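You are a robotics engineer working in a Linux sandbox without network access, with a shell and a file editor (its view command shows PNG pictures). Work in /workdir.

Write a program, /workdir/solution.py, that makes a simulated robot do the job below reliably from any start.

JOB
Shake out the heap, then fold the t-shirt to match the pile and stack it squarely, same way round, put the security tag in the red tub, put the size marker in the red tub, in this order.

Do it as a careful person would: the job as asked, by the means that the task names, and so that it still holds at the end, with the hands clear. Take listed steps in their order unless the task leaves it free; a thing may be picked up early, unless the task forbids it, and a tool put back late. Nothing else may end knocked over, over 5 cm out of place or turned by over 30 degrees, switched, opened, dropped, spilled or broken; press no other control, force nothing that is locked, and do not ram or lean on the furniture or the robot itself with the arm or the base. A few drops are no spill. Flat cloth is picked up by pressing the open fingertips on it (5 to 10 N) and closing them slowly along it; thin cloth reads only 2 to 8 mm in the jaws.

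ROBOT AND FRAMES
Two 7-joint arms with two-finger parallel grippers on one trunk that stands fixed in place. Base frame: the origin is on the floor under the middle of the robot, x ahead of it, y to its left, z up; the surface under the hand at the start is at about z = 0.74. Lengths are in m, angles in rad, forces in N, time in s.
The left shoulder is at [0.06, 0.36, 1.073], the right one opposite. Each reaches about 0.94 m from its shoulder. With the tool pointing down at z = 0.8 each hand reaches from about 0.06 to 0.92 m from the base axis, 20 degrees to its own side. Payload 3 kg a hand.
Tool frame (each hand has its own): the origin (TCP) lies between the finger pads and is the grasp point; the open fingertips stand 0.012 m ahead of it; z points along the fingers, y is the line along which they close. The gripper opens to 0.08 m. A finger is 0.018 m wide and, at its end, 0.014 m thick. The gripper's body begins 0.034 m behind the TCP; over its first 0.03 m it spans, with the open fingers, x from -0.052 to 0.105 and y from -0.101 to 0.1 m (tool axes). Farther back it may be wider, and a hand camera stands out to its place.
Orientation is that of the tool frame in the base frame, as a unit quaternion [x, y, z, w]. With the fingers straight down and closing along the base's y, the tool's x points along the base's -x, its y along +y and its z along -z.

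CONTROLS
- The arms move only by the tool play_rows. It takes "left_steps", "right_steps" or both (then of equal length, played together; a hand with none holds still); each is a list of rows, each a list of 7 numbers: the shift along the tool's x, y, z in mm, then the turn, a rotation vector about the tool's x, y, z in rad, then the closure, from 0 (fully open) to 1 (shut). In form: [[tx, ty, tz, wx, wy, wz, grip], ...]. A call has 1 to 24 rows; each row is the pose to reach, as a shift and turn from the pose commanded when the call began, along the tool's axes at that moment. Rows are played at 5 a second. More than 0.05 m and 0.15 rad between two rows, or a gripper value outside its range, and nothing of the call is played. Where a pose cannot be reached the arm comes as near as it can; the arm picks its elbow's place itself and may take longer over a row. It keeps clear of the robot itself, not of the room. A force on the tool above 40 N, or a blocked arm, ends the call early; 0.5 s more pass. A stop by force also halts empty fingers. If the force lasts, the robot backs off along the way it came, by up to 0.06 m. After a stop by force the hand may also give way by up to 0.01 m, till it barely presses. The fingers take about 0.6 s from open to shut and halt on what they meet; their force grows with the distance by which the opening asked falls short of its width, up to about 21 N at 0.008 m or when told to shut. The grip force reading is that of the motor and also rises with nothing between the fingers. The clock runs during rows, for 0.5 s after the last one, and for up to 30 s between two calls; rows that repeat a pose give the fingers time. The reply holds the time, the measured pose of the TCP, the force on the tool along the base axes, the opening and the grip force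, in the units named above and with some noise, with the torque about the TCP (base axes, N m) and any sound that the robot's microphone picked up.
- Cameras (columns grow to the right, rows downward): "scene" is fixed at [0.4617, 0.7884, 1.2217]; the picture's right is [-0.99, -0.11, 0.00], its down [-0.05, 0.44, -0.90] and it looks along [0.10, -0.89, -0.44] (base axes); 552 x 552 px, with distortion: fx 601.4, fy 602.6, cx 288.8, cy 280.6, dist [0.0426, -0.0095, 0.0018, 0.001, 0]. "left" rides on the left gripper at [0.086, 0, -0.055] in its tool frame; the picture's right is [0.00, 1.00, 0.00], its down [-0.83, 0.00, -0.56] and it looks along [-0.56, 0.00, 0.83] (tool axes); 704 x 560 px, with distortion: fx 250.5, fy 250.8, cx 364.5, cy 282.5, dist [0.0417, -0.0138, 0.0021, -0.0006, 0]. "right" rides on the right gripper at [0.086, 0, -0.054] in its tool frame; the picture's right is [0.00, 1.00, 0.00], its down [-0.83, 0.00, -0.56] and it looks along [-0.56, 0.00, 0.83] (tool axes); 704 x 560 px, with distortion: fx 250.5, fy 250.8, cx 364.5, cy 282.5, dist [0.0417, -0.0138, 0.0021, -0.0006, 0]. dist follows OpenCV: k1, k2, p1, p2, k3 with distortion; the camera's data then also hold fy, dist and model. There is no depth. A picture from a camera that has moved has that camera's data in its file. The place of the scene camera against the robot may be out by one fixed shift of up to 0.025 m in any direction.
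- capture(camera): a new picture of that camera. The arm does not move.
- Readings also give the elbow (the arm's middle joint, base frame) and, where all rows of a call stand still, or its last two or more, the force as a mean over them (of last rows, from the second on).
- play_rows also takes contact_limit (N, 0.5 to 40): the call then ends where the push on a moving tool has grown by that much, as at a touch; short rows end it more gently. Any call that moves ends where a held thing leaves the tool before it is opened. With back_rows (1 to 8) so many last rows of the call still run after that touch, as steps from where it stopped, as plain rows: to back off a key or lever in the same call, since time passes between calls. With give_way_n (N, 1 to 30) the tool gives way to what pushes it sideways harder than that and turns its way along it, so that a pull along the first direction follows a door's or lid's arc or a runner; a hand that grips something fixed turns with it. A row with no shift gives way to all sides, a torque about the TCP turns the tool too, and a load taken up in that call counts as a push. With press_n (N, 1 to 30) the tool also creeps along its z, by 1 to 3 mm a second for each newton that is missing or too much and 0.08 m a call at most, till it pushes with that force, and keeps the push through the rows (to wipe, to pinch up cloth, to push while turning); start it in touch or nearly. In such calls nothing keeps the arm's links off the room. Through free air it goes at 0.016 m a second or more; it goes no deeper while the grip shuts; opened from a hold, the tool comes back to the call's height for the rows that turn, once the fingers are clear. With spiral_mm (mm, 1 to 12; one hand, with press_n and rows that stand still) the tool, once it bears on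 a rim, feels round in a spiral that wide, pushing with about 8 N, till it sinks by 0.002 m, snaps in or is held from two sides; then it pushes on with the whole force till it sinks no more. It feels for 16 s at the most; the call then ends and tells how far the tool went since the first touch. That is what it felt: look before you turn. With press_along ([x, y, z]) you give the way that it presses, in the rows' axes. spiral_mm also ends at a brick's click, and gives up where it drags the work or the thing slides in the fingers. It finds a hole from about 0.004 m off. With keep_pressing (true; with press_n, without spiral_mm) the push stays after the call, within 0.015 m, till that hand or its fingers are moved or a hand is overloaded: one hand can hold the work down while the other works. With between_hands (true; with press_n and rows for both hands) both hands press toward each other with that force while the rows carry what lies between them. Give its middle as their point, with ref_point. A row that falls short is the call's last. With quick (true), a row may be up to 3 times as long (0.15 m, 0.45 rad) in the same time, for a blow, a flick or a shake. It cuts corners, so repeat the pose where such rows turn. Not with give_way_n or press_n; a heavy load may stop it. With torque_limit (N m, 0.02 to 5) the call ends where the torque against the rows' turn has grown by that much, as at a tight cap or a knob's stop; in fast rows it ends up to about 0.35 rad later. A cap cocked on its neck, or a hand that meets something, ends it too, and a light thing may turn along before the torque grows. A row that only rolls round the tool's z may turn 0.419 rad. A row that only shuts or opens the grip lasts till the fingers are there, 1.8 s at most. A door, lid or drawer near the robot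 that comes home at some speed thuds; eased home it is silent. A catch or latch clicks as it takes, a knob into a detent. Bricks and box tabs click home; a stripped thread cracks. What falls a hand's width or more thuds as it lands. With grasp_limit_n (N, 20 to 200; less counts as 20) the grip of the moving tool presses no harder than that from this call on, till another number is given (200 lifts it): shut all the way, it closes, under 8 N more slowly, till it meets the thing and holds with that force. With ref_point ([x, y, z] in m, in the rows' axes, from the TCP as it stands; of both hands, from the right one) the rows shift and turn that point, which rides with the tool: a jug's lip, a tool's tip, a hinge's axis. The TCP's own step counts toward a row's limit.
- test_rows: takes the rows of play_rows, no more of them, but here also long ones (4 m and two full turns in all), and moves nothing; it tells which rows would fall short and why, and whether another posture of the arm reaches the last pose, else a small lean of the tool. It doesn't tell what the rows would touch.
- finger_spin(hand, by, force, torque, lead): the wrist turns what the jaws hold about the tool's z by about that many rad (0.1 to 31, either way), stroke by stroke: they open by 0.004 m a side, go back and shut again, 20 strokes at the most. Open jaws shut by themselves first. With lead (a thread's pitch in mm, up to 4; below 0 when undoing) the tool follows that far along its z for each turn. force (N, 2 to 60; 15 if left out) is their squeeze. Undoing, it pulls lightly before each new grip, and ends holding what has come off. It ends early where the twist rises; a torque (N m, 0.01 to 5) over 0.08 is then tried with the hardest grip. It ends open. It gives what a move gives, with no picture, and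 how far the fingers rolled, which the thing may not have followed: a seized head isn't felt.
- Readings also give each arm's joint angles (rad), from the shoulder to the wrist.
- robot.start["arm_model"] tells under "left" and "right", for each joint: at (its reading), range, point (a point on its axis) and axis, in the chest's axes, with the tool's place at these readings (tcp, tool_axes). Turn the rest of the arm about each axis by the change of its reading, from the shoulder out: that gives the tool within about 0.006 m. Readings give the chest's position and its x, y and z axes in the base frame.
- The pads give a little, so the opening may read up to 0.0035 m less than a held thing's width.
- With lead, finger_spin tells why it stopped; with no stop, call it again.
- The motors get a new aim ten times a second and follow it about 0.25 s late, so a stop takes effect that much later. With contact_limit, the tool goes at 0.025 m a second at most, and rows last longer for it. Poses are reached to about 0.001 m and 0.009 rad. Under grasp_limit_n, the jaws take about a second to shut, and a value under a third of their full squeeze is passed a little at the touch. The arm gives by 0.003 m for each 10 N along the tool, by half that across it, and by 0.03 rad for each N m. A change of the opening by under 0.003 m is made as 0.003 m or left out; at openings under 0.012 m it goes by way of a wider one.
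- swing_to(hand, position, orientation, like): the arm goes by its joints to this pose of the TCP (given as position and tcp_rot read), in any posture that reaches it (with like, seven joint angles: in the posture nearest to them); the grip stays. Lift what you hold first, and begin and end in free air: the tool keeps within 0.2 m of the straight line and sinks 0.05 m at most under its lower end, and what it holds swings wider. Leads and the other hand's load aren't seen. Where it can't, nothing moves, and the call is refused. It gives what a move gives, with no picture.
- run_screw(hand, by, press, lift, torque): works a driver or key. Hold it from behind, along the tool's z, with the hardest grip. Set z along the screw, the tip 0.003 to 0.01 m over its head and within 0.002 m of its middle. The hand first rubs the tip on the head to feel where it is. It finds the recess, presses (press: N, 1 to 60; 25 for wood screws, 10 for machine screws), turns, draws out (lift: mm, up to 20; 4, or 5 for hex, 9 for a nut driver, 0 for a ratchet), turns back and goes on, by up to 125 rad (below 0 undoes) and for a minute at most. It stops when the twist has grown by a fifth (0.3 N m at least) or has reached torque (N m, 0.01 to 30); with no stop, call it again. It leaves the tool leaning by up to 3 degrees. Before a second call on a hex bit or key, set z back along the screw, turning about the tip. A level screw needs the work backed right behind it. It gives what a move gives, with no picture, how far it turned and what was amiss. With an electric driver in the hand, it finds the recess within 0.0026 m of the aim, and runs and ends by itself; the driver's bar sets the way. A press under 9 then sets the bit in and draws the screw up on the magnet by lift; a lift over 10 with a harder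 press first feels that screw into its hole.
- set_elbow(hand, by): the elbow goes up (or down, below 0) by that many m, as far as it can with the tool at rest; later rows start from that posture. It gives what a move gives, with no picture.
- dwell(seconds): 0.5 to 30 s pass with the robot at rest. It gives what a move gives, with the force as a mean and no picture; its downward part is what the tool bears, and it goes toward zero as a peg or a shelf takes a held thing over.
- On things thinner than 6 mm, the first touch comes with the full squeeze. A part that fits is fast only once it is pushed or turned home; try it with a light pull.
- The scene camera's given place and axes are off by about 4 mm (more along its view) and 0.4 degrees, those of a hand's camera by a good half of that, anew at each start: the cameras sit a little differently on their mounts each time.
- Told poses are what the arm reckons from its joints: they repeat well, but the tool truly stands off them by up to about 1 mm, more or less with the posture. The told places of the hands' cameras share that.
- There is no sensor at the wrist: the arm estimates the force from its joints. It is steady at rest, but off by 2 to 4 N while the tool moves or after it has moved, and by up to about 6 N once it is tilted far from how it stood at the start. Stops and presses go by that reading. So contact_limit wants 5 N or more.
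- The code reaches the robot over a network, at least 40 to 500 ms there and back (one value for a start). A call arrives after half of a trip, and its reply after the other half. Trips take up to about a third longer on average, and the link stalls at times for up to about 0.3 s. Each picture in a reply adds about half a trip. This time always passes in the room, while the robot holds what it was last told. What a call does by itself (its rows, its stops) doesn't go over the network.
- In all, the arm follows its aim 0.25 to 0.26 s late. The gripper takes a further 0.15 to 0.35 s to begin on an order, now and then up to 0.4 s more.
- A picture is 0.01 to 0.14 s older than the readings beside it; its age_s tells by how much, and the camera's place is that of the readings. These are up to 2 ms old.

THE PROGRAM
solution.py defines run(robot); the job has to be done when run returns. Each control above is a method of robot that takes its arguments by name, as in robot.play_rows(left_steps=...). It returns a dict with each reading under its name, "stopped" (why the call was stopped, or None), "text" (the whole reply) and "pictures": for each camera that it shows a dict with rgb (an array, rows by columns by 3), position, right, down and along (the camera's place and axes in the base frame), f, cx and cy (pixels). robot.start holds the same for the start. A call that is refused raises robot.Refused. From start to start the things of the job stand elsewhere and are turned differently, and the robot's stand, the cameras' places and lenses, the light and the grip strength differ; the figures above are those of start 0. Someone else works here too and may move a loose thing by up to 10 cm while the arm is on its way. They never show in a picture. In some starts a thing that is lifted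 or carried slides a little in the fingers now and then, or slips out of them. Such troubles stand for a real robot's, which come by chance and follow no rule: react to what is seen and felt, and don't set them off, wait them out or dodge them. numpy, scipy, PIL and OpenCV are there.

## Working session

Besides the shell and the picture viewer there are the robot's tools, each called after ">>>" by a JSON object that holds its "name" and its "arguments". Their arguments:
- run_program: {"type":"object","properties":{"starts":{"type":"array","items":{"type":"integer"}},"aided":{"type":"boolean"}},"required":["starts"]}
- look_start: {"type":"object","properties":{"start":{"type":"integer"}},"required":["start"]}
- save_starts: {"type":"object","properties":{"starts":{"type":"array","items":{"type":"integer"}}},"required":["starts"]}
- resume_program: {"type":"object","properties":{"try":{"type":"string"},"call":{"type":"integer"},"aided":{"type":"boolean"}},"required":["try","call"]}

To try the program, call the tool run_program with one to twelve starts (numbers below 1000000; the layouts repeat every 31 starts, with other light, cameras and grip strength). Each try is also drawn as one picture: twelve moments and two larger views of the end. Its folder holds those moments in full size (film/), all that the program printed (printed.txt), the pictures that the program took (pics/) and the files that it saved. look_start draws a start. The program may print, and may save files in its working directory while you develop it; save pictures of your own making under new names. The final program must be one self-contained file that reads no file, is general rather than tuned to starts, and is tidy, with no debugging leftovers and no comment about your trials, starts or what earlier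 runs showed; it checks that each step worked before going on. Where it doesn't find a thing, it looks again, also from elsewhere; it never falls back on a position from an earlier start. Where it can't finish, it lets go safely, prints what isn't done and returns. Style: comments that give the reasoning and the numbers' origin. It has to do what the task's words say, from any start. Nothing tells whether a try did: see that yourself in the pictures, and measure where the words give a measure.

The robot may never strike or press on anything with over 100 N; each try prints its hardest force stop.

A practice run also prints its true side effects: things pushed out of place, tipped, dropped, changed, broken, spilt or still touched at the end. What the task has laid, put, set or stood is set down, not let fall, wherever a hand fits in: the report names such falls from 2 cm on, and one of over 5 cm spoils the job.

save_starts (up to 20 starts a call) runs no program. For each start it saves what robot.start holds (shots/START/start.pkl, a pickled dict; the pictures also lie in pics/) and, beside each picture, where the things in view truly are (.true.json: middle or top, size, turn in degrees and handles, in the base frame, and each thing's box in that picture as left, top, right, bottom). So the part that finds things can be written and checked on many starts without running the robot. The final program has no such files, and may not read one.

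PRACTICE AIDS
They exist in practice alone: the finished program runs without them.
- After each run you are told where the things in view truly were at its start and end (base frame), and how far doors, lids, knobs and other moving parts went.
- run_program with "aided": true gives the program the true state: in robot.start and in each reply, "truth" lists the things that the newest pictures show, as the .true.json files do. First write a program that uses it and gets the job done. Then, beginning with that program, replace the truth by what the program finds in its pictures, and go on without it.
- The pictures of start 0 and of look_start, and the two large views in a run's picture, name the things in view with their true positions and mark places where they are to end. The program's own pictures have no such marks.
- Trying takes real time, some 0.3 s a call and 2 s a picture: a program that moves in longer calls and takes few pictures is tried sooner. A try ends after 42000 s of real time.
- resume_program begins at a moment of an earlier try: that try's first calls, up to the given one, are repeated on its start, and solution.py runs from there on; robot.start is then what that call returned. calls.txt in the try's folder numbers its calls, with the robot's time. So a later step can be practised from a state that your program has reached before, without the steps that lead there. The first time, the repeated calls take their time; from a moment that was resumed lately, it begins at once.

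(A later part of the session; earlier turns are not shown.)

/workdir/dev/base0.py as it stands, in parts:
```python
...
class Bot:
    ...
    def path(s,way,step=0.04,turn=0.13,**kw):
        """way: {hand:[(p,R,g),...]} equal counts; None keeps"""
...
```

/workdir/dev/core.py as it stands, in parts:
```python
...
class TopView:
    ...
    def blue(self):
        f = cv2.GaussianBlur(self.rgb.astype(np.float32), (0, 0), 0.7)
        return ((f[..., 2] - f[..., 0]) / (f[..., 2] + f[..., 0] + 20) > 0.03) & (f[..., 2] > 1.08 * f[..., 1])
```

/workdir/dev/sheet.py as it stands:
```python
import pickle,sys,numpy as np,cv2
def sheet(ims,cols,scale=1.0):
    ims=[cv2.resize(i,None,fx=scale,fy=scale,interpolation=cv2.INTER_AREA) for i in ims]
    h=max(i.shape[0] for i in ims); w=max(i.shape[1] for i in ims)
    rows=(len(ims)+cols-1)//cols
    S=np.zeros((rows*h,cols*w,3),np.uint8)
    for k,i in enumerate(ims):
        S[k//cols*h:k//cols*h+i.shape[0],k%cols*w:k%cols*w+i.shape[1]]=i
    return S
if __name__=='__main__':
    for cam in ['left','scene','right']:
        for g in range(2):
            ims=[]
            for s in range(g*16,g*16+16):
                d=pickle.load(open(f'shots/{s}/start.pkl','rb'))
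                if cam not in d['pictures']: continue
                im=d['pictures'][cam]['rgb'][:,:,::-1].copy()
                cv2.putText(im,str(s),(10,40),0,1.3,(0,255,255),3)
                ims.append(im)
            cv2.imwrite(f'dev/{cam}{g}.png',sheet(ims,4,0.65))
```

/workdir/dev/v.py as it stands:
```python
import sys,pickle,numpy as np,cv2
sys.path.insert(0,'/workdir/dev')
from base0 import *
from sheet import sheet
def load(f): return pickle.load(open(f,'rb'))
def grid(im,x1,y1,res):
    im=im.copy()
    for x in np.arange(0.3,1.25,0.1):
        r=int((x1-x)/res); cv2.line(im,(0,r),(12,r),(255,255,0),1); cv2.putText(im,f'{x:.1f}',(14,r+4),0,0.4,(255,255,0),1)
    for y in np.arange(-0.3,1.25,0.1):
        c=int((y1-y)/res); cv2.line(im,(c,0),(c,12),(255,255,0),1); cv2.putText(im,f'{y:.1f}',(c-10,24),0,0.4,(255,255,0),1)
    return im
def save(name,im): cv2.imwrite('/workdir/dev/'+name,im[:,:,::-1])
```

>>> {"name": "run_program", "arguments": {"starts": [0,1,2,3,4,5,7,8,13,14,15,27], "aided": true}}

```text
start 0: the program ran to its end; ended at 98 s after 34 calls; force stops 0; side effects: none; picture: runs/006_start0/film.png
truly, at the start (base frame, m): blue t-shirt middle [0.651, 0.368, 0.77], its own corners (two of the hem, then the upper outer ends) [[0.722, 0.376, 0.742], [0.666, 0.369, 0.741], [0.615, 0.469, 0.741], [0.711, 0.292, 0.741]], the middle of its top edge [0.564, 0.394, 0.744], 20% lying open; security tag middle [0.487, -0.124, 0.749], turned 162.0 degrees; red tub top [0.598, -0.119, 0.743], turned -91.0 degrees; size marker middle [0.468, -0.172, 0.75], turned -82.0 degrees; lint sheet pack middle [0.615, -0.499, 0.807], turned -86.0 degrees; rim block pack middle [0.545, -0.499, 0.802], turned -85.0 degrees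; display hook middle [0.735, -0.44, 0.807], turned -90.0 degrees; lint sheet pack middle [0.545, -0.582, 0.807], turned -85.0 degrees; display hook middle [0.735, -0.5, 0.807], turned -90.0 degrees; rim block pack middle [0.615, -0.582, 0.802], turned -94.0 degrees; display hook middle [0.735, -0.56, 0.807], turned -90.0 degrees; red tub middle [0.598, -0.119, 0.762], turned -91.0 degrees; folded blue t-shirt middle [0.577, 0.088, 0.771], turned -82.0 degrees; folded blue t-shirt middle [0.589, 0.098, 0.75], turned -84.0 degrees
truly, at the end (base frame, m): blue t-shirt middle [0.636, 0.604, 0.756], its own corners (two of the hem, then the upper outer ends) [[0.673, 0.719, 0.761], [0.657, 0.813, 0.765], [0.667, 0.518, 0.785], [0.638, 0.434, 0.756]], the middle of its top edge [0.562, 0.475, 0.747], 34% lying open; security tag middle [0.487, -0.124, 0.749], turned 162.0 degrees; red tub top [0.598, -0.119, 0.743], turned -91.0 degrees; size marker middle [0.468, -0.172, 0.75], turned -82.0 degrees; lint sheet pack middle [0.615, -0.499, 0.807], turned -86.0 degrees; rim block pack middle [0.545, -0.499, 0.802], turned -85.0 degrees; display hook middle [0.735, -0.44, 0.807], turned -90.0 degrees; lint sheet pack middle [0.545, -0.582, 0.807], turned -85.0 degrees; display hook middle [0.735, -0.5, 0.807], turned -90.0 degrees; rim block pack middle [0.615, -0.582, 0.802], turned -94.0 degrees; display hook middle [0.735, -0.56, 0.807], turned -90.0 degrees; red tub middle [0.598, -0.119, 0.762], turned -91.0 degrees

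start 1: the program ran to its end; ended at 91 s after 30 calls; force stops 0; side effects: none; picture: runs/006_start1/film.png
truly, at the start (base frame, m): blue t-shirt middle [0.668, 0.393, 0.77], its own corners (two of the hem, then the upper outer ends) [[0.598, 0.385, 0.742], [0.653, 0.391, 0.741], [0.705, 0.291, 0.741], [0.609, 0.468, 0.741]], the middle of its top edge [0.755, 0.366, 0.744], 20% lying open; security tag middle [0.482, -0.1, 0.749], turned -159.0 degrees; red tub top [0.653, -0.163, 0.743], turned -90.0 degrees; size marker middle [0.545, -0.14, 0.75], turned 71.0 degrees; folded blue t-shirt middle [0.571, 0.076, 0.771], turned -96.0 degrees; folded blue t-shirt middle [0.581, 0.074, 0.75], turned -98.0 degrees; rim block pack middle [0.545, -0.499, 0.802], turned -85.0 degrees; lint sheet pack middle [0.615, -0.499, 0.807], turned -86.0 degrees; red tub middle [0.653, -0.163, 0.762], turned -90.0 degrees; lint sheet pack middle [0.545, -0.582, 0.807], turned -85.0 degrees; display hook middle [0.735, -0.44, 0.807], turned -90.0 degrees; rim block pack middle [0.615, -0.582, 0.802], turned -94.0 degrees; display hook middle [0.735, -0.5, 0.807], turned -90.0 degrees
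truly, at the end (base frame, m): blue t-shirt middle [0.643, 0.592, 0.754], its own corners (two of the hem, then the upper outer ends) [[0.656, 0.81, 0.764], [0.614, 0.709, 0.765], [0.655, 0.491, 0.741], [0.753, 0.497, 0.741]], the middle of its top edge [0.591, 0.425, 0.748], 35% lying open; security tag middle [0.482, -0.1, 0.749], turned -159.0 degrees; red tub top [0.653, -0.163, 0.743], turned -90.0 degrees; size marker middle [0.545, -0.14, 0.75], turned 71.0 degrees; rim block pack middle [0.545, -0.499, 0.802], turned -85.0 degrees; lint sheet pack middle [0.615, -0.499, 0.807], turned -86.0 degrees; red tub middle [0.653, -0.163, 0.762], turned -90.0 degrees; lint sheet pack middle [0.545, -0.582, 0.807], turned -85.0 degrees; display hook middle [0.735, -0.44, 0.807], turned -90.0 degrees; rim block pack middle [0.615, -0.582, 0.802], turned -94.0 degrees; display hook middle [0.735, -0.5, 0.807], turned -90.0 degrees

start 2: the program ran to its end; ended at 102 s after 38 calls; force stops 0; side effects: none; picture: runs/006_start2/film.png
truly, at the start (base frame, m): blue t-shirt middle [0.651, 0.317, 0.77], its own corners (two of the hem, then the upper outer ends) [[0.722, 0.325, 0.742], [0.667, 0.319, 0.741], [0.615, 0.419, 0.741], [0.711, 0.242, 0.741]], the middle of its top edge [0.564, 0.344, 0.744], 20% lying open; security tag middle [0.466, -0.219, 0.751], turned -52.0 degrees; red tub top [0.627, -0.203, 0.743], turned -103.0 degrees; size marker middle [0.475, -0.136, 0.75], turned -128.0 degrees; folded blue t-shirt middle [0.576, 0.022, 0.771], turned -88.0 degrees; folded blue t-shirt middle [0.586, 0.027, 0.75], turned -90.0 degrees; rim block pack middle [0.545, -0.549, 0.802], turned -85.0 degrees; lint sheet pack middle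 [0.615, -0.549, 0.807], turned -86.0 degrees; red tub middle [0.627, -0.203, 0.762], turned -103.0 degrees; lint sheet pack middle [0.545, -0.632, 0.807], turned -86.0 degrees; display hook middle [0.735, -0.49, 0.807], turned -90.0 degrees; rim block pack middle [0.615, -0.632, 0.802], turned -94.0 degrees; display hook middle [0.735, -0.55, 0.807], turned -90.0 degrees; clothes basket middle [0.87, -0.071, 0.765], turned -86.0 degrees
truly, at the end (base frame, m): blue t-shirt middle [0.626, 0.522, 0.753], its own corners (two of the hem, then the upper outer ends) [[0.633, 0.734, 0.76], [0.594, 0.588, 0.742], [0.484, 0.385, 0.75], [0.672, 0.436, 0.778]], the middle of its top edge [0.66, 0.378, 0.769], 41% lying open; security tag middle [0.466, -0.219, 0.751], turned -52.0 degrees; red tub top [0.627, -0.203, 0.743], turned -103.0 degrees; size marker middle [0.475, -0.136, 0.75], turned -128.0 degrees; rim block pack middle [0.545, -0.549, 0.802], turned -85.0 degrees; lint sheet pack middle [0.615, -0.549, 0.807], turned -86.0 degrees; red tub middle [0.627, -0.203, 0.762], turned -103.0 degrees; lint sheet pack middle [0.545, -0.632, 0.807], turned -86.0 degrees; display hook middle [0.735, -0.49, 0.807], turned -90.0 degrees; rim block pack middle [0.615, -0.632, 0.802], turned -94.0 degrees; display hook middle [0.735, -0.55, 0.807], turned -90.0 degrees

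start 3: the program ran to its end; ended at 85 s after 30 calls; force stops 0; side effects: none; picture: runs/006_start3/film.png
truly, at the start (base frame, m): blue t-shirt middle [0.669, 0.493, 0.77], its own corners (two of the hem, then the upper outer ends) [[0.598, 0.485, 0.742], [0.653, 0.491, 0.741], [0.705, 0.391, 0.741], [0.609, 0.568, 0.741]], the middle of its top edge [0.756, 0.466, 0.744], 20% lying open; security tag middle [0.533, -0.047, 0.749], turned 75.0 degrees; red tub top [0.65, -0.057, 0.743], turned -85.0 degrees; size marker middle [0.549, -0.12, 0.75], turned -116.0 degrees; folded blue t-shirt middle [0.576, 0.174, 0.771], turned -79.0 degrees; folded blue t-shirt middle [0.587, 0.186, 0.75], turned -82.0 degrees; rim block pack middle [0.545, -0.399, 0.802], turned -85.0 degrees; lint sheet pack middle [0.615, -0.399, 0.807], turned -86.0 degrees; lint sheet pack middle [0.545, -0.482, 0.807], turned -86.0 degrees; red tub middle [0.65, -0.057, 0.762], turned -85.0 degrees; rim block pack middle [0.615, -0.482, 0.802], turned -94.0 degrees; display hook middle [0.735, -0.34, 0.807], turned -90.0 degrees; display hook middle [0.735, -0.4, 0.807], turned -90.0 degrees
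truly, at the end (base frame, m): blue t-shirt middle [0.65, 0.538, 0.757], its own corners (two of the hem, then the upper outer ends) [[0.623, 0.489, 0.755], [0.625, 0.544, 0.752], [0.709, 0.378, 0.741], [0.535, 0.449, 0.747]], the middle of its top edge [0.668, 0.452, 0.742], 29% lying open; security tag middle [0.533, -0.047, 0.749], turned 75.0 degrees; red tub top [0.65, -0.057, 0.743], turned -85.0 degrees; size marker middle [0.549, -0.12, 0.75], turned -116.0 degrees; rim block pack middle [0.545, -0.399, 0.802], turned -85.0 degrees; lint sheet pack middle [0.615, -0.399, 0.807], turned -86.0 degrees; lint sheet pack middle [0.545, -0.482, 0.807], turned -86.0 degrees; red tub middle [0.65, -0.057, 0.762], turned -85.0 degrees; rim block pack middle [0.615, -0.482, 0.802], turned -94.0 degrees; display hook middle [0.735, -0.34, 0.807], turned -90.0 degrees; display hook middle [0.735, -0.4, 0.807], turned -90.0 degrees

start 4: the program ran to its end; ended at 112 s after 34 calls; force stops 0; side effects: none; picture: runs/006_start4/film.png
truly, at the start (base frame, m): blue t-shirt middle [0.668, 0.493, 0.77], its own corners (two of the hem, then the upper outer ends) [[0.598, 0.485, 0.742], [0.653, 0.491, 0.741], [0.705, 0.391, 0.741], [0.609, 0.568, 0.741]], the middle of its top edge [0.755, 0.466, 0.744], 20% lying open; security tag middle [0.517, -0.007, 0.751], turned -64.0 degrees; red tub top [0.577, -0.137, 0.743], turned -158.0 degrees; size marker middle [0.467, 0.004, 0.75], turned -133.0 degrees; folded blue t-shirt middle [0.567, 0.143, 0.771], turned -88.0 degrees; folded blue t-shirt middle [0.577, 0.148, 0.75], turned -90.0 degrees; red tub middle [0.577, -0.137, 0.762], turned -158.0 degrees; rim block pack middle [0.545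, -0.399, 0.802], turned -85.0 degrees; lint sheet pack middle [0.615, -0.399, 0.807], turned -86.0 degrees; lint sheet pack middle [0.545, -0.482, 0.807], turned -85.0 degrees; display hook middle [0.735, -0.34, 0.807], turned -90.0 degrees; rim block pack middle [0.615, -0.482, 0.802], turned -94.0 degrees; clothes basket middle [0.865, 0.026, 0.765], turned -90.0 degrees; display hook middle [0.735, -0.4, 0.807], turned -90.0 degrees
truly, at the end (base frame, m): blue t-shirt middle [0.639, 0.641, 0.751], its own corners (two of the hem, then the upper outer ends) [[0.602, 0.411, 0.742], [0.621, 0.557, 0.773], [0.653, 0.86, 0.759], [0.657, 0.489, 0.753]], the middle of its top edge [0.613, 0.714, 0.742], 37% lying open; security tag middle [0.517, -0.007, 0.751], turned -64.0 degrees; red tub top [0.577, -0.137, 0.743], turned -158.0 degrees; size marker middle [0.467, 0.004, 0.75], turned -133.0 degrees; red tub middle [0.577, -0.137, 0.762], turned -158.0 degrees; rim block pack middle [0.545, -0.399, 0.802], turned -85.0 degrees; lint sheet pack middle [0.615, -0.399, 0.807], turned -86.0 degrees; lint sheet pack middle [0.545, -0.482, 0.807], turned -85.0 degrees; display hook middle [0.735, -0.34, 0.807], turned -90.0 degrees; rim block pack middle [0.615, -0.482, 0.802], turned -94.0 degrees; folded blue t-shirt middle [0.567, 0.143, 0.771], turned -88.0 degrees; display hook middle [0.735, -0.4, 0.807], turned -90.0 degrees

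start 5: the program ran to its end; ended at 91 s after 34 calls; force stops 0; side effects: none; picture: runs/006_start5/film.png
truly, at the start (base frame, m): blue t-shirt middle [0.669, 0.393, 0.77], its own corners (two of the hem, then the upper outer ends) [[0.598, 0.385, 0.742], [0.653, 0.391, 0.741], [0.705, 0.291, 0.741], [0.609, 0.468, 0.741]], the middle of its top edge [0.756, 0.366, 0.744], 20% lying open; security tag middle [0.492, -0.201, 0.749], turned 15.0 degrees; red tub top [0.634, -0.145, 0.743], turned -100.0 degrees; size marker middle [0.466, -0.094, 0.75], turned 159.0 degrees; folded blue t-shirt middle [0.583, 0.071, 0.771], turned -95.0 degrees; folded blue t-shirt middle [0.593, 0.069, 0.75], turned -97.0 degrees; rim block pack middle [0.545, -0.499, 0.802], turned -85.0 degrees; red tub middle [0.634, -0.145, 0.762], turned -100.0 degrees; lint sheet pack middle [0.615, -0.499, 0.807], turned -86.0 degrees; display hook middle [0.735, -0.44, 0.807], turned -90.0 degrees; lint sheet pack middle [0.545, -0.582, 0.807], turned -86.0 degrees; rim block pack middle [0.615, -0.582, 0.802], turned -94.0 degrees; display hook middle [0.735, -0.5, 0.807], turned -90.0 degrees; clothes basket middle [0.877, -0.038, 0.765], turned -86.0 degrees; display hook middle [0.735, -0.56, 0.807], turned -90.0 degrees
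truly, at the end (base frame, m): blue t-shirt middle [0.624, 0.579, 0.754], its own corners (two of the hem, then the upper outer ends) [[0.666, 0.793, 0.75], [0.645, 0.633, 0.763], [0.679, 0.474, 0.741], [0.532, 0.499, 0.775]], the middle of its top edge [0.548, 0.417, 0.761], 41% lying open; security tag middle [0.492, -0.201, 0.749], turned 15.0 degrees; red tub top [0.634, -0.145, 0.743], turned -100.0 degrees; size marker middle [0.466, -0.094, 0.75], turned 159.0 degrees; rim block pack middle [0.545, -0.499, 0.802], turned -85.0 degrees; red tub middle [0.634, -0.145, 0.762], turned -100.0 degrees; lint sheet pack middle [0.615, -0.499, 0.807], turned -86.0 degrees; display hook middle [0.735, -0.44, 0.807], turned -90.0 degrees; lint sheet pack middle [0.545, -0.582, 0.807], turned -86.0 degrees; rim block pack middle [0.615, -0.582, 0.802], turned -94.0 degrees; display hook middle [0.735, -0.5, 0.807], turned -90.0 degrees; display hook middle [0.735, -0.56, 0.807], turned -90.0 degrees; folded blue t-shirt middle [0.583, 0.071, 0.771], turned -95.0 degrees

start 7: the program ran to its end; ended at 109 s after 30 calls; force stops 0; side effects: none; picture: runs/006_start7/film.png
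truly, at the start (base frame, m): blue t-shirt middle [0.651, 0.318, 0.77], its own corners (two of the hem, then the upper outer ends) [[0.722, 0.326, 0.742], [0.666, 0.319, 0.741], [0.615, 0.419, 0.741], [0.711, 0.242, 0.741]], the middle of its top edge [0.564, 0.344, 0.744], 20% lying open; security tag middle [0.465, -0.202, 0.749], turned -98.0 degrees; red tub top [0.581, -0.146, 0.743], turned -92.0 degrees; size marker middle [0.5, -0.256, 0.75], turned -177.0 degrees; folded blue t-shirt middle [0.571, 0.037, 0.771], turned -82.0 degrees; folded blue t-shirt middle [0.583, 0.047, 0.75], turned -85.0 degrees; red tub middle [0.581, -0.146, 0.762], turned -92.0 degrees; rim block pack middle [0.545, -0.549, 0.802], turned -85.0 degrees; lint sheet pack middle [0.615, -0.549, 0.807], turned -86.0 degrees; display hook middle [0.735, -0.49, 0.807], turned -90.0 degrees; lint sheet pack middle [0.545, -0.632, 0.807], turned -85.0 degrees; display hook middle [0.735, -0.55, 0.807], turned -90.0 degrees; rim block pack middle [0.615, -0.632, 0.802], turned -94.0 degrees; display hook middle [0.735, -0.61, 0.807], turned -90.0 degrees
truly, at the end (base frame, m): blue t-shirt middle [0.603, 0.538, 0.753], its own corners (two of the hem, then the upper outer ends) [[0.655, 0.572, 0.741], [0.506, 0.389, 0.742], [0.646, 0.359, 0.741], [0.662, 0.76, 0.755]], the middle of its top edge [0.682, 0.536, 0.758], 45% lying open; security tag middle [0.465, -0.202, 0.749], turned -98.0 degrees; red tub top [0.581, -0.146, 0.743], turned -92.0 degrees; size marker middle [0.5, -0.256, 0.75], turned -177.0 degrees; red tub middle [0.581, -0.146, 0.762], turned -92.0 degrees; rim block pack middle [0.545, -0.549, 0.802], turned -85.0 degrees; lint sheet pack middle [0.615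, -0.549, 0.807], turned -86.0 degrees; display hook middle [0.735, -0.49, 0.807], turned -90.0 degrees; lint sheet pack middle [0.545, -0.632, 0.807], turned -85.0 degrees; display hook middle [0.735, -0.55, 0.807], turned -90.0 degrees; rim block pack middle [0.615, -0.632, 0.802], turned -94.0 degrees; folded blue t-shirt middle [0.571, 0.037, 0.771], turned -82.0 degrees; display hook middle [0.735, -0.61, 0.807], turned -90.0 degrees

start 8: the program ran to its end; ended at 93 s after 38 calls; force stops 0; side effects: none; picture: runs/006_start8/film.png
truly, at the start (base frame, m): blue t-shirt middle [0.651, 0.417, 0.77], its own corners (two of the hem, then the upper outer ends) [[0.722, 0.425, 0.742], [0.667, 0.419, 0.741], [0.615, 0.519, 0.741], [0.711, 0.342, 0.741]], the middle of its top edge [0.564, 0.444, 0.744], 20% lying open; security tag middle [0.471, -0.069, 0.749], turned 18.0 degrees; red tub top [0.62, -0.07, 0.743], turned -97.0 degrees; size marker middle [0.473, -0.147, 0.75], turned 79.0 degrees; rim block pack middle [0.545, -0.449, 0.802], turned -85.0 degrees; lint sheet pack middle [0.615, -0.449, 0.807], turned -86.0 degrees; folded blue t-shirt middle [0.588, 0.135, 0.771], turned -82.0 degrees; folded blue t-shirt middle [0.6, 0.145, 0.75], turned -85.0 degrees; lint sheet pack middle [0.545, -0.532, 0.807], turned -86.0 degrees; display hook middle [0.735, -0.39, 0.807], turned -90.0 degrees; rim block pack middle [0.615, -0.532, 0.802], turned -94.0 degrees; display hook middle [0.735, -0.45, 0.807], turned -90.0 degrees; red tub middle [0.62, -0.07, 0.762], turned -97.0 degrees; display hook middle [0.735, -0.51, 0.807], turned -90.0 degrees; clothes basket middle [0.874, 0.047, 0.765], turned -89.0 degrees
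truly, at the end (base frame, m): blue t-shirt middle [0.631, 0.626, 0.751], its own corners (two of the hem, then the upper outer ends) [[0.576, 0.733, 0.742], [0.656, 0.871, 0.758], [0.632, 0.643, 0.741], [0.565, 0.397, 0.748]], the middle of its top edge [0.675, 0.505, 0.742], 53% lying open; security tag middle [0.471, -0.069, 0.749], turned 18.0 degrees; red tub top [0.62, -0.07, 0.743], turned -97.0 degrees; size marker middle [0.473, -0.147, 0.75], turned 79.0 degrees; rim block pack middle [0.545, -0.449, 0.802], turned -85.0 degrees; lint sheet pack middle [0.615, -0.449, 0.807], turned -86.0 degrees; lint sheet pack middle [0.545, -0.532, 0.807], turned -86.0 degrees; display hook middle [0.735, -0.39, 0.807], turned -90.0 degrees; rim block pack middle [0.615, -0.532, 0.802], turned -94.0 degrees; display hook middle [0.735, -0.45, 0.807], turned -90.0 degrees; red tub middle [0.62, -0.07, 0.762], turned -97.0 degrees; display hook middle [0.735, -0.51, 0.807], turned -90.0 degrees

start 13: the program ran to its end; ended at 102 s after 30 calls; force stops 0; side effects: none; picture: runs/006_start13/film.png
truly, at the start (base frame, m): blue t-shirt middle [0.669, 0.293, 0.77], its own corners (two of the hem, then the upper outer ends) [[0.598, 0.285, 0.742], [0.653, 0.291, 0.741], [0.705, 0.191, 0.741], [0.609, 0.368, 0.741]], the middle of its top edge [0.755, 0.266, 0.744], 20% lying open; security tag middle [0.596, -0.206, 0.749], turned -172.0 degrees; red tub top [0.626, -0.321, 0.743], turned 93.0 degrees; size marker middle [0.482, -0.253, 0.75], turned -22.0 degrees; folded blue t-shirt middle [0.583, -0.065, 0.771], turned -84.0 degrees; folded blue t-shirt middle [0.594, -0.057, 0.75], turned -87.0 degrees; rim block pack middle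 [0.545, -0.599, 0.802], turned -85.0 degrees; red tub middle [0.626, -0.321, 0.762], turned 93.0 degrees; lint sheet pack middle [0.615, -0.599, 0.807], turned -86.0 degrees; lint sheet pack middle [0.545, -0.682, 0.807], turned -85.0 degrees; rim block pack middle [0.615, -0.682, 0.802], turned -94.0 degrees; display hook middle [0.735, -0.54, 0.807], turned -90.0 degrees
truly, at the end (base frame, m): blue t-shirt middle [0.649, 0.471, 0.755], its own corners (two of the hem, then the upper outer ends) [[0.697, 0.638, 0.759], [0.72, 0.656, 0.742], [0.614, 0.433, 0.741], [0.572, 0.381, 0.741]], the middle of its top edge [0.657, 0.28, 0.749], 35% lying open; security tag middle [0.596, -0.206, 0.749], turned -172.0 degrees; red tub top [0.626, -0.321, 0.743], turned 93.0 degrees; size marker middle [0.482, -0.253, 0.75], turned -22.0 degrees; rim block pack middle [0.545, -0.599, 0.802], turned -85.0 degrees; red tub middle [0.626, -0.321, 0.762], turned 93.0 degrees; lint sheet pack middle [0.615, -0.599, 0.807], turned -86.0 degrees; lint sheet pack middle [0.545, -0.682, 0.807], turned -85.0 degrees; rim block pack middle [0.615, -0.682, 0.802], turned -94.0 degrees; display hook middle [0.735, -0.54, 0.807], turned -90.0 degrees; folded blue t-shirt middle [0.583, -0.065, 0.771], turned -84.0 degrees

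start 14: the program ran to its end; ended at 106 s after 38 calls; force stops 0; side effects: none; picture: runs/006_start14/film.png
truly, at the start (base frame, m): blue t-shirt middle [0.669, 0.293, 0.77], its own corners (two of the hem, then the upper outer ends) [[0.598, 0.285, 0.742], [0.653, 0.291, 0.741], [0.705, 0.191, 0.741], [0.609, 0.368, 0.741]], the middle of its top edge [0.755, 0.266, 0.744], 20% lying open; security tag middle [0.482, -0.199, 0.749], turned 93.0 degrees; red tub top [0.655, -0.247, 0.743], turned -81.0 degrees; size marker middle [0.552, -0.274, 0.75], turned 7.0 degrees; rim block pack middle [0.545, -0.599, 0.802], turned -85.0 degrees; lint sheet pack middle [0.615, -0.599, 0.807], turned -86.0 degrees; folded blue t-shirt middle [0.582, -0.05, 0.771], turned -85.0 degrees; folded blue t-shirt middle [0.594, -0.042, 0.75], turned -87.0 degrees; red tub middle [0.655, -0.247, 0.762], turned -81.0 degrees; display hook middle [0.735, -0.54, 0.807], turned -90.0 degrees; lint sheet pack middle [0.545, -0.682, 0.807], turned -85.0 degrees; rim block pack middle [0.615, -0.682, 0.802], turned -94.0 degrees; display hook middle [0.735, -0.6, 0.807], turned -90.0 degrees; display hook middle [0.735, -0.66, 0.807], turned -90.0 degrees; clothes basket middle [0.885, -0.124, 0.765], turned -83.0 degrees
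truly, at the end (base frame, m): blue t-shirt middle [0.626, 0.524, 0.752], its own corners (two of the hem, then the upper outer ends) [[0.655, 0.426, 0.772], [0.655, 0.602, 0.78], [0.688, 0.664, 0.753], [0.52, 0.314, 0.741]], the middle of its top edge [0.643, 0.437, 0.748], 42% lying open; security tag middle [0.482, -0.199, 0.749], turned 93.0 degrees; red tub top [0.655, -0.247, 0.743], turned -81.0 degrees; size marker middle [0.552, -0.274, 0.75], turned 7.0 degrees; rim block pack middle [0.545, -0.599, 0.802], turned -85.0 degrees; lint sheet pack middle [0.615, -0.599, 0.807], turned -86.0 degrees; red tub middle [0.655, -0.247, 0.762], turned -81.0 degrees; display hook middle [0.735, -0.54, 0.807], turned -90.0 degrees; lint sheet pack middle [0.545, -0.682, 0.807], turned -85.0 degrees; rim block pack middle [0.615, -0.682, 0.802], turned -94.0 degrees; display hook middle [0.735, -0.6, 0.807], turned -90.0 degrees; display hook middle [0.735, -0.66, 0.807], turned -90.0 degrees; folded blue t-shirt middle [0.582, -0.05, 0.771], turned -85.0 degrees

start 15: the program ran to its end; ended at 97 s after 30 calls; force stops 0; side effects: none; picture: runs/006_start15/film.png
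truly, at the start (base frame, m): blue t-shirt middle [0.651, 0.468, 0.77], its own corners (two of the hem, then the upper outer ends) [[0.722, 0.476, 0.742], [0.666, 0.469, 0.741], [0.615, 0.569, 0.741], [0.711, 0.392, 0.741]], the middle of its top edge [0.564, 0.494, 0.744], 20% lying open; security tag middle [0.467, -0.043, 0.749], turned -159.0 degrees; red tub top [0.595, -0.041, 0.743], turned -89.0 degrees; size marker middle [0.456, -0.1, 0.75], turned -1.0 degrees; lint sheet pack middle [0.615, -0.399, 0.807], turned -86.0 degrees; display hook middle [0.735, -0.34, 0.807], turned -90.0 degrees; rim block pack middle [0.545, -0.399, 0.802], turned -85.0 degrees; folded blue t-shirt middle [0.57, 0.149, 0.771], turned -85.0 degrees; display hook middle [0.735, -0.4, 0.807], turned -90.0 degrees; folded blue t-shirt middle [0.582, 0.157, 0.75], turned -87.0 degrees; red tub middle [0.595, -0.041, 0.762], turned -89.0 degrees; rim block pack middle [0.615, -0.482, 0.802], turned -94.0 degrees; lint sheet pack middle [0.545, -0.482, 0.807], turned -85.0 degrees; display hook middle [0.735, -0.46, 0.807], turned -90.0 degrees
truly, at the end (base frame, m): blue t-shirt middle [0.632, 0.657, 0.752], its own corners (two of the hem, then the upper outer ends) [[0.645, 0.884, 0.754], [0.649, 0.723, 0.742], [0.538, 0.512, 0.741], [0.677, 0.679, 0.741]], the middle of its top edge [0.667, 0.498, 0.744], 48% lying open; security tag middle [0.467, -0.043, 0.749], turned -159.0 degrees; red tub top [0.595, -0.041, 0.743], turned -89.0 degrees; size marker middle [0.456, -0.1, 0.75], turned -1.0 degrees; lint sheet pack middle [0.615, -0.399, 0.807], turned -86.0 degrees; display hook middle [0.735, -0.34, 0.807], turned -90.0 degrees; rim block pack middle [0.545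, -0.399, 0.802], turned -85.0 degrees; display hook middle [0.735, -0.4, 0.807], turned -90.0 degrees; red tub middle [0.595, -0.041, 0.762], turned -89.0 degrees; rim block pack middle [0.615, -0.482, 0.802], turned -94.0 degrees; lint sheet pack middle [0.545, -0.482, 0.807], turned -85.0 degrees; display hook middle [0.735, -0.46, 0.807], turned -90.0 degrees

start 27: the program ran to its end; ended at 81 s after 30 calls; force stops 0; side effects: none; picture: runs/006_start27/film.png
truly, at the start (base frame, m): blue t-shirt middle [0.651, 0.468, 0.77], its own corners (two of the hem, then the upper outer ends) [[0.722, 0.476, 0.742], [0.666, 0.469, 0.741], [0.615, 0.569, 0.741], [0.711, 0.392, 0.741]], the middle of its top edge [0.564, 0.494, 0.744], 20% lying open; security tag middle [0.518, -0.095, 0.749], turned -92.0 degrees; red tub top [0.647, 0.01, 0.743], turned -88.0 degrees; size marker middle [0.548, -0.036, 0.75], turned -142.0 degrees; lint sheet pack middle [0.615, -0.399, 0.807], turned -86.0 degrees; rim block pack middle [0.545, -0.399, 0.802], turned -85.0 degrees; display hook middle [0.735, -0.34, 0.807], turned -90.0 degrees; folded blue t-shirt middle [0.575, 0.213, 0.771], turned -82.0 degrees; folded blue t-shirt middle [0.586, 0.224, 0.75], turned -84.0 degrees; display hook middle [0.735, -0.4, 0.807], turned -90.0 degrees; lint sheet pack middle [0.545, -0.482, 0.807], turned -85.0 degrees; rim block pack middle [0.615, -0.482, 0.802], turned -94.0 degrees; display hook middle [0.735, -0.46, 0.807], turned -90.0 degrees; red tub middle [0.647, 0.01, 0.762], turned -88.0 degrees
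truly, at the end (base frame, m): blue t-shirt middle [0.646, 0.72, 0.754], its own corners (two of the hem, then the upper outer ends) [[0.652, 0.917, 0.765], [0.645, 0.751, 0.777], [0.663, 0.589, 0.741], [0.578, 0.642, 0.774]], the middle of its top edge [0.568, 0.564, 0.744], 37% lying open; security tag middle [0.518, -0.095, 0.749], turned -92.0 degrees; red tub top [0.647, 0.01, 0.743], turned -88.0 degrees; size marker middle [0.548, -0.036, 0.75], turned -142.0 degrees; lint sheet pack middle [0.615, -0.399, 0.807], turned -86.0 degrees; rim block pack middle [0.545, -0.399, 0.802], turned -85.0 degrees; display hook middle [0.735, -0.34, 0.807], turned -90.0 degrees; display hook middle [0.735, -0.4, 0.807], turned -90.0 degrees; lint sheet pack middle [0.545, -0.482, 0.807], turned -85.0 degrees; rim block pack middle [0.615, -0.482, 0.802], turned -94.0 degrees; display hook middle [0.735, -0.46, 0.807], turned -90.0 degrees; red tub middle [0.647, 0.01, 0.762], turned -88.0 degrees
```

```bash
cd /workdir; cat > dev/tops.py <<'E'
import sys,glob,re
sys.path.insert(0,'/workdir/dev')
from v import load,save,sheet
import numpy as np,cv2,core
def top(f,cell=0.002,half=(0.26,0.32),mark=True,centre=None):
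    p=load(f); t=[t for t in (p.get('truth') or []) if t['name']=='blue t-shirt']
    if centre is not None: c=np.array(centre)
    elif t: c=np.array(t[0]['own_corners']+[t[0]['neck']]+t[0]['corners']); c=(c.min(0)+c.max(0))/2
    else:
        v=core.TopView(p); m=v.blue()&(v.xy[...,1]>0.3); c=v.xy[m].mean(0) if m.any() else [0.65,0.55]
    v=core.TopView(p,(c[0]-half[0],c[0]+half[0]),(c[1]-half[1],c[1]+half[1]),cell=cell); im=v.rgb.copy()
    if t and mark:
        for k,q in enumerate(t[0]['own_corners']+[t[0]['neck']]):
            u=(np.array(q[:2])-v.origin)/cell; cv2.circle(im,(int(u[1]),int(u[0])),3,[(255,0,0),(255,128,0),(0,255,0),(0,255,255),(255,255,0)][k],1)
    im=im[::-1,::-1].copy()
    cv2.putText(im,f.split('/')[-2].split('start')[-1]+' '+f.split('/')[-1][:3]+(f" {t[0]['lies_open']}" if t else ''),(3,14),0,0.45,(0,0,0),1)
    return im
if __name__=='__main__':
    out,cols,cell=sys.argv[1],int(sys.argv[2]),float(sys.argv[3])
    save(out,sheet([top(f,cell) for f in sys.argv[4:]],cols))
E
python3 dev/tops.py a.png 5 0.002 runs/006_start{0,1,2,3,4,5}/p*.pkl; python3 dev/tops.py b.png 5 0.002 runs/006_start{7,8,13,14,15,27}/p*.pkl; for s in 0 1 2; do head -5 runs/006_start$s/log.txt; done; grep -h -A3 -E "STOP|Trace" runs/006*/log.txt | head -20
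```

```text
[  18.0s c6 r273] picture 1 left open 0.32 top 0.788
[  23.8s c8 r328] pinched 0 [0.5909 0.4038 0.7591] 0.0034 [-1.5  1.1  5.5]
[  37.3s c13 r524] picture 2 left open 0.38 top 0.785
[  44.3s c15 r595] pinched 0 [0.6253 0.4421 0.7567] 0.0048 [-0.2  0.3  6.1]
[  57.8s c20 r754] picture 3 left open 0.39 top 0.783
[  19.0s c6 r269] picture 1 left open 0.34 top 0.801
[  25.7s c8 r359] pinched 1 [0.6589 0.415  0.7585] 0.0042 [-1.2  1.5  7.2]
[  36.0s c12 r497] picture 2 left open 0.36 top 0.777
[  42.7s c14 r574] pinched 1 [0.6054 0.4137 0.7595] 0.0067 [-0.2  4.1  7.2]
[  52.2s c18 r709] picture 3 left open 0.37 top 0.788
[  15.9s c6 r238] picture 1 left open 0.32 top 0.789
[  19.4s c8 r268] STOP stopped in row 1 (left hand): the force on the tool changed by as much as was asked; the commanded pose now li
[  19.4s c8 r268] touch [0.5949 0.337  0.7591] [-1.3 -0.5  2.4]
[  23.0s c9 r334] pinched 2 [0.5952 0.3371 0.7589] 0.0037 [-2.5 -0.1  5.1]
[  34.9s c14 r505] picture 2 left open 0.39 top 0.783
[  19.2s c8 r261] STOP stopped in row 1 (left hand): the force on the tool changed by as much as was asked; the commanded pose now li
[  19.2s c8 r261] touch [0.6202 0.2931 0.7607] [-1.3  0.9  5.6]
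[  27.0s c9 r415] pinched 2 [0.6211 0.2936 0.76  ] 0.0088 [2.  2.8 8.3]
[  39.8s c14 r591] picture 2 left open 0.36 top 0.791
[  44.0s c16 r622] STOP stopped in row 1 (left hand): the force on the tool changed by as much as was asked; the commanded pose now li
[  44.0s c16 r622] touch [0.6451 0.2848 0.7577] [-0.5  1.   4.9]
[  47.6s c17 r683] pinched 2 [0.646  0.2857 0.7574] 0.0042 [-0.3  1.8  7.7]
[  61.5s c22 r825] picture 3 left open 0.39 top 0.796
[  66.5s c24 r863] STOP stopped in row 1 (left hand): the force on the tool changed by as much as was asked; the commanded pose now li
[  66.5s c24 r863] touch [0.595  0.2511 0.757 ] [0.  1.  2.4]
[  69.8s c25 r906] pinched 2 [0.5946 0.2518 0.7566] 0.0035 [1.4 1.7 6.4]
[  83.7s c30 r1038] picture 4 left open 0.34 top 0.794
[  87.8s c32 r1070] STOP stopped in row 1 (left hand): the force on the tool changed by as much as was asked; the commanded pose now li
[  87.8s c32 r1070] touch [0.5849 0.2904 0.7621] [2.1 2.  3.8]
[  91.3s c33 r1130] pinched 2 [0.5852 0.2901 0.7615] 0.0049 [-0.6  2.8  7.8]
[ 105.3s c38 r1261] picture 5 left open 0.42 top 0.798
--
[  19.4s c8 r268] STOP stopped in row 1 (left hand): the force on the tool changed by as much as was asked; the commanded pose now li
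[  19.4s c8 r268] touch [0.5949 0.337  0.7591] [-1.3 -0.5  2.4]
[  23.0s c9 r334] pinched 2 [0.5952 0.3371 0.7589] 0.0037 [-2.5 -0.1  5.1]
```

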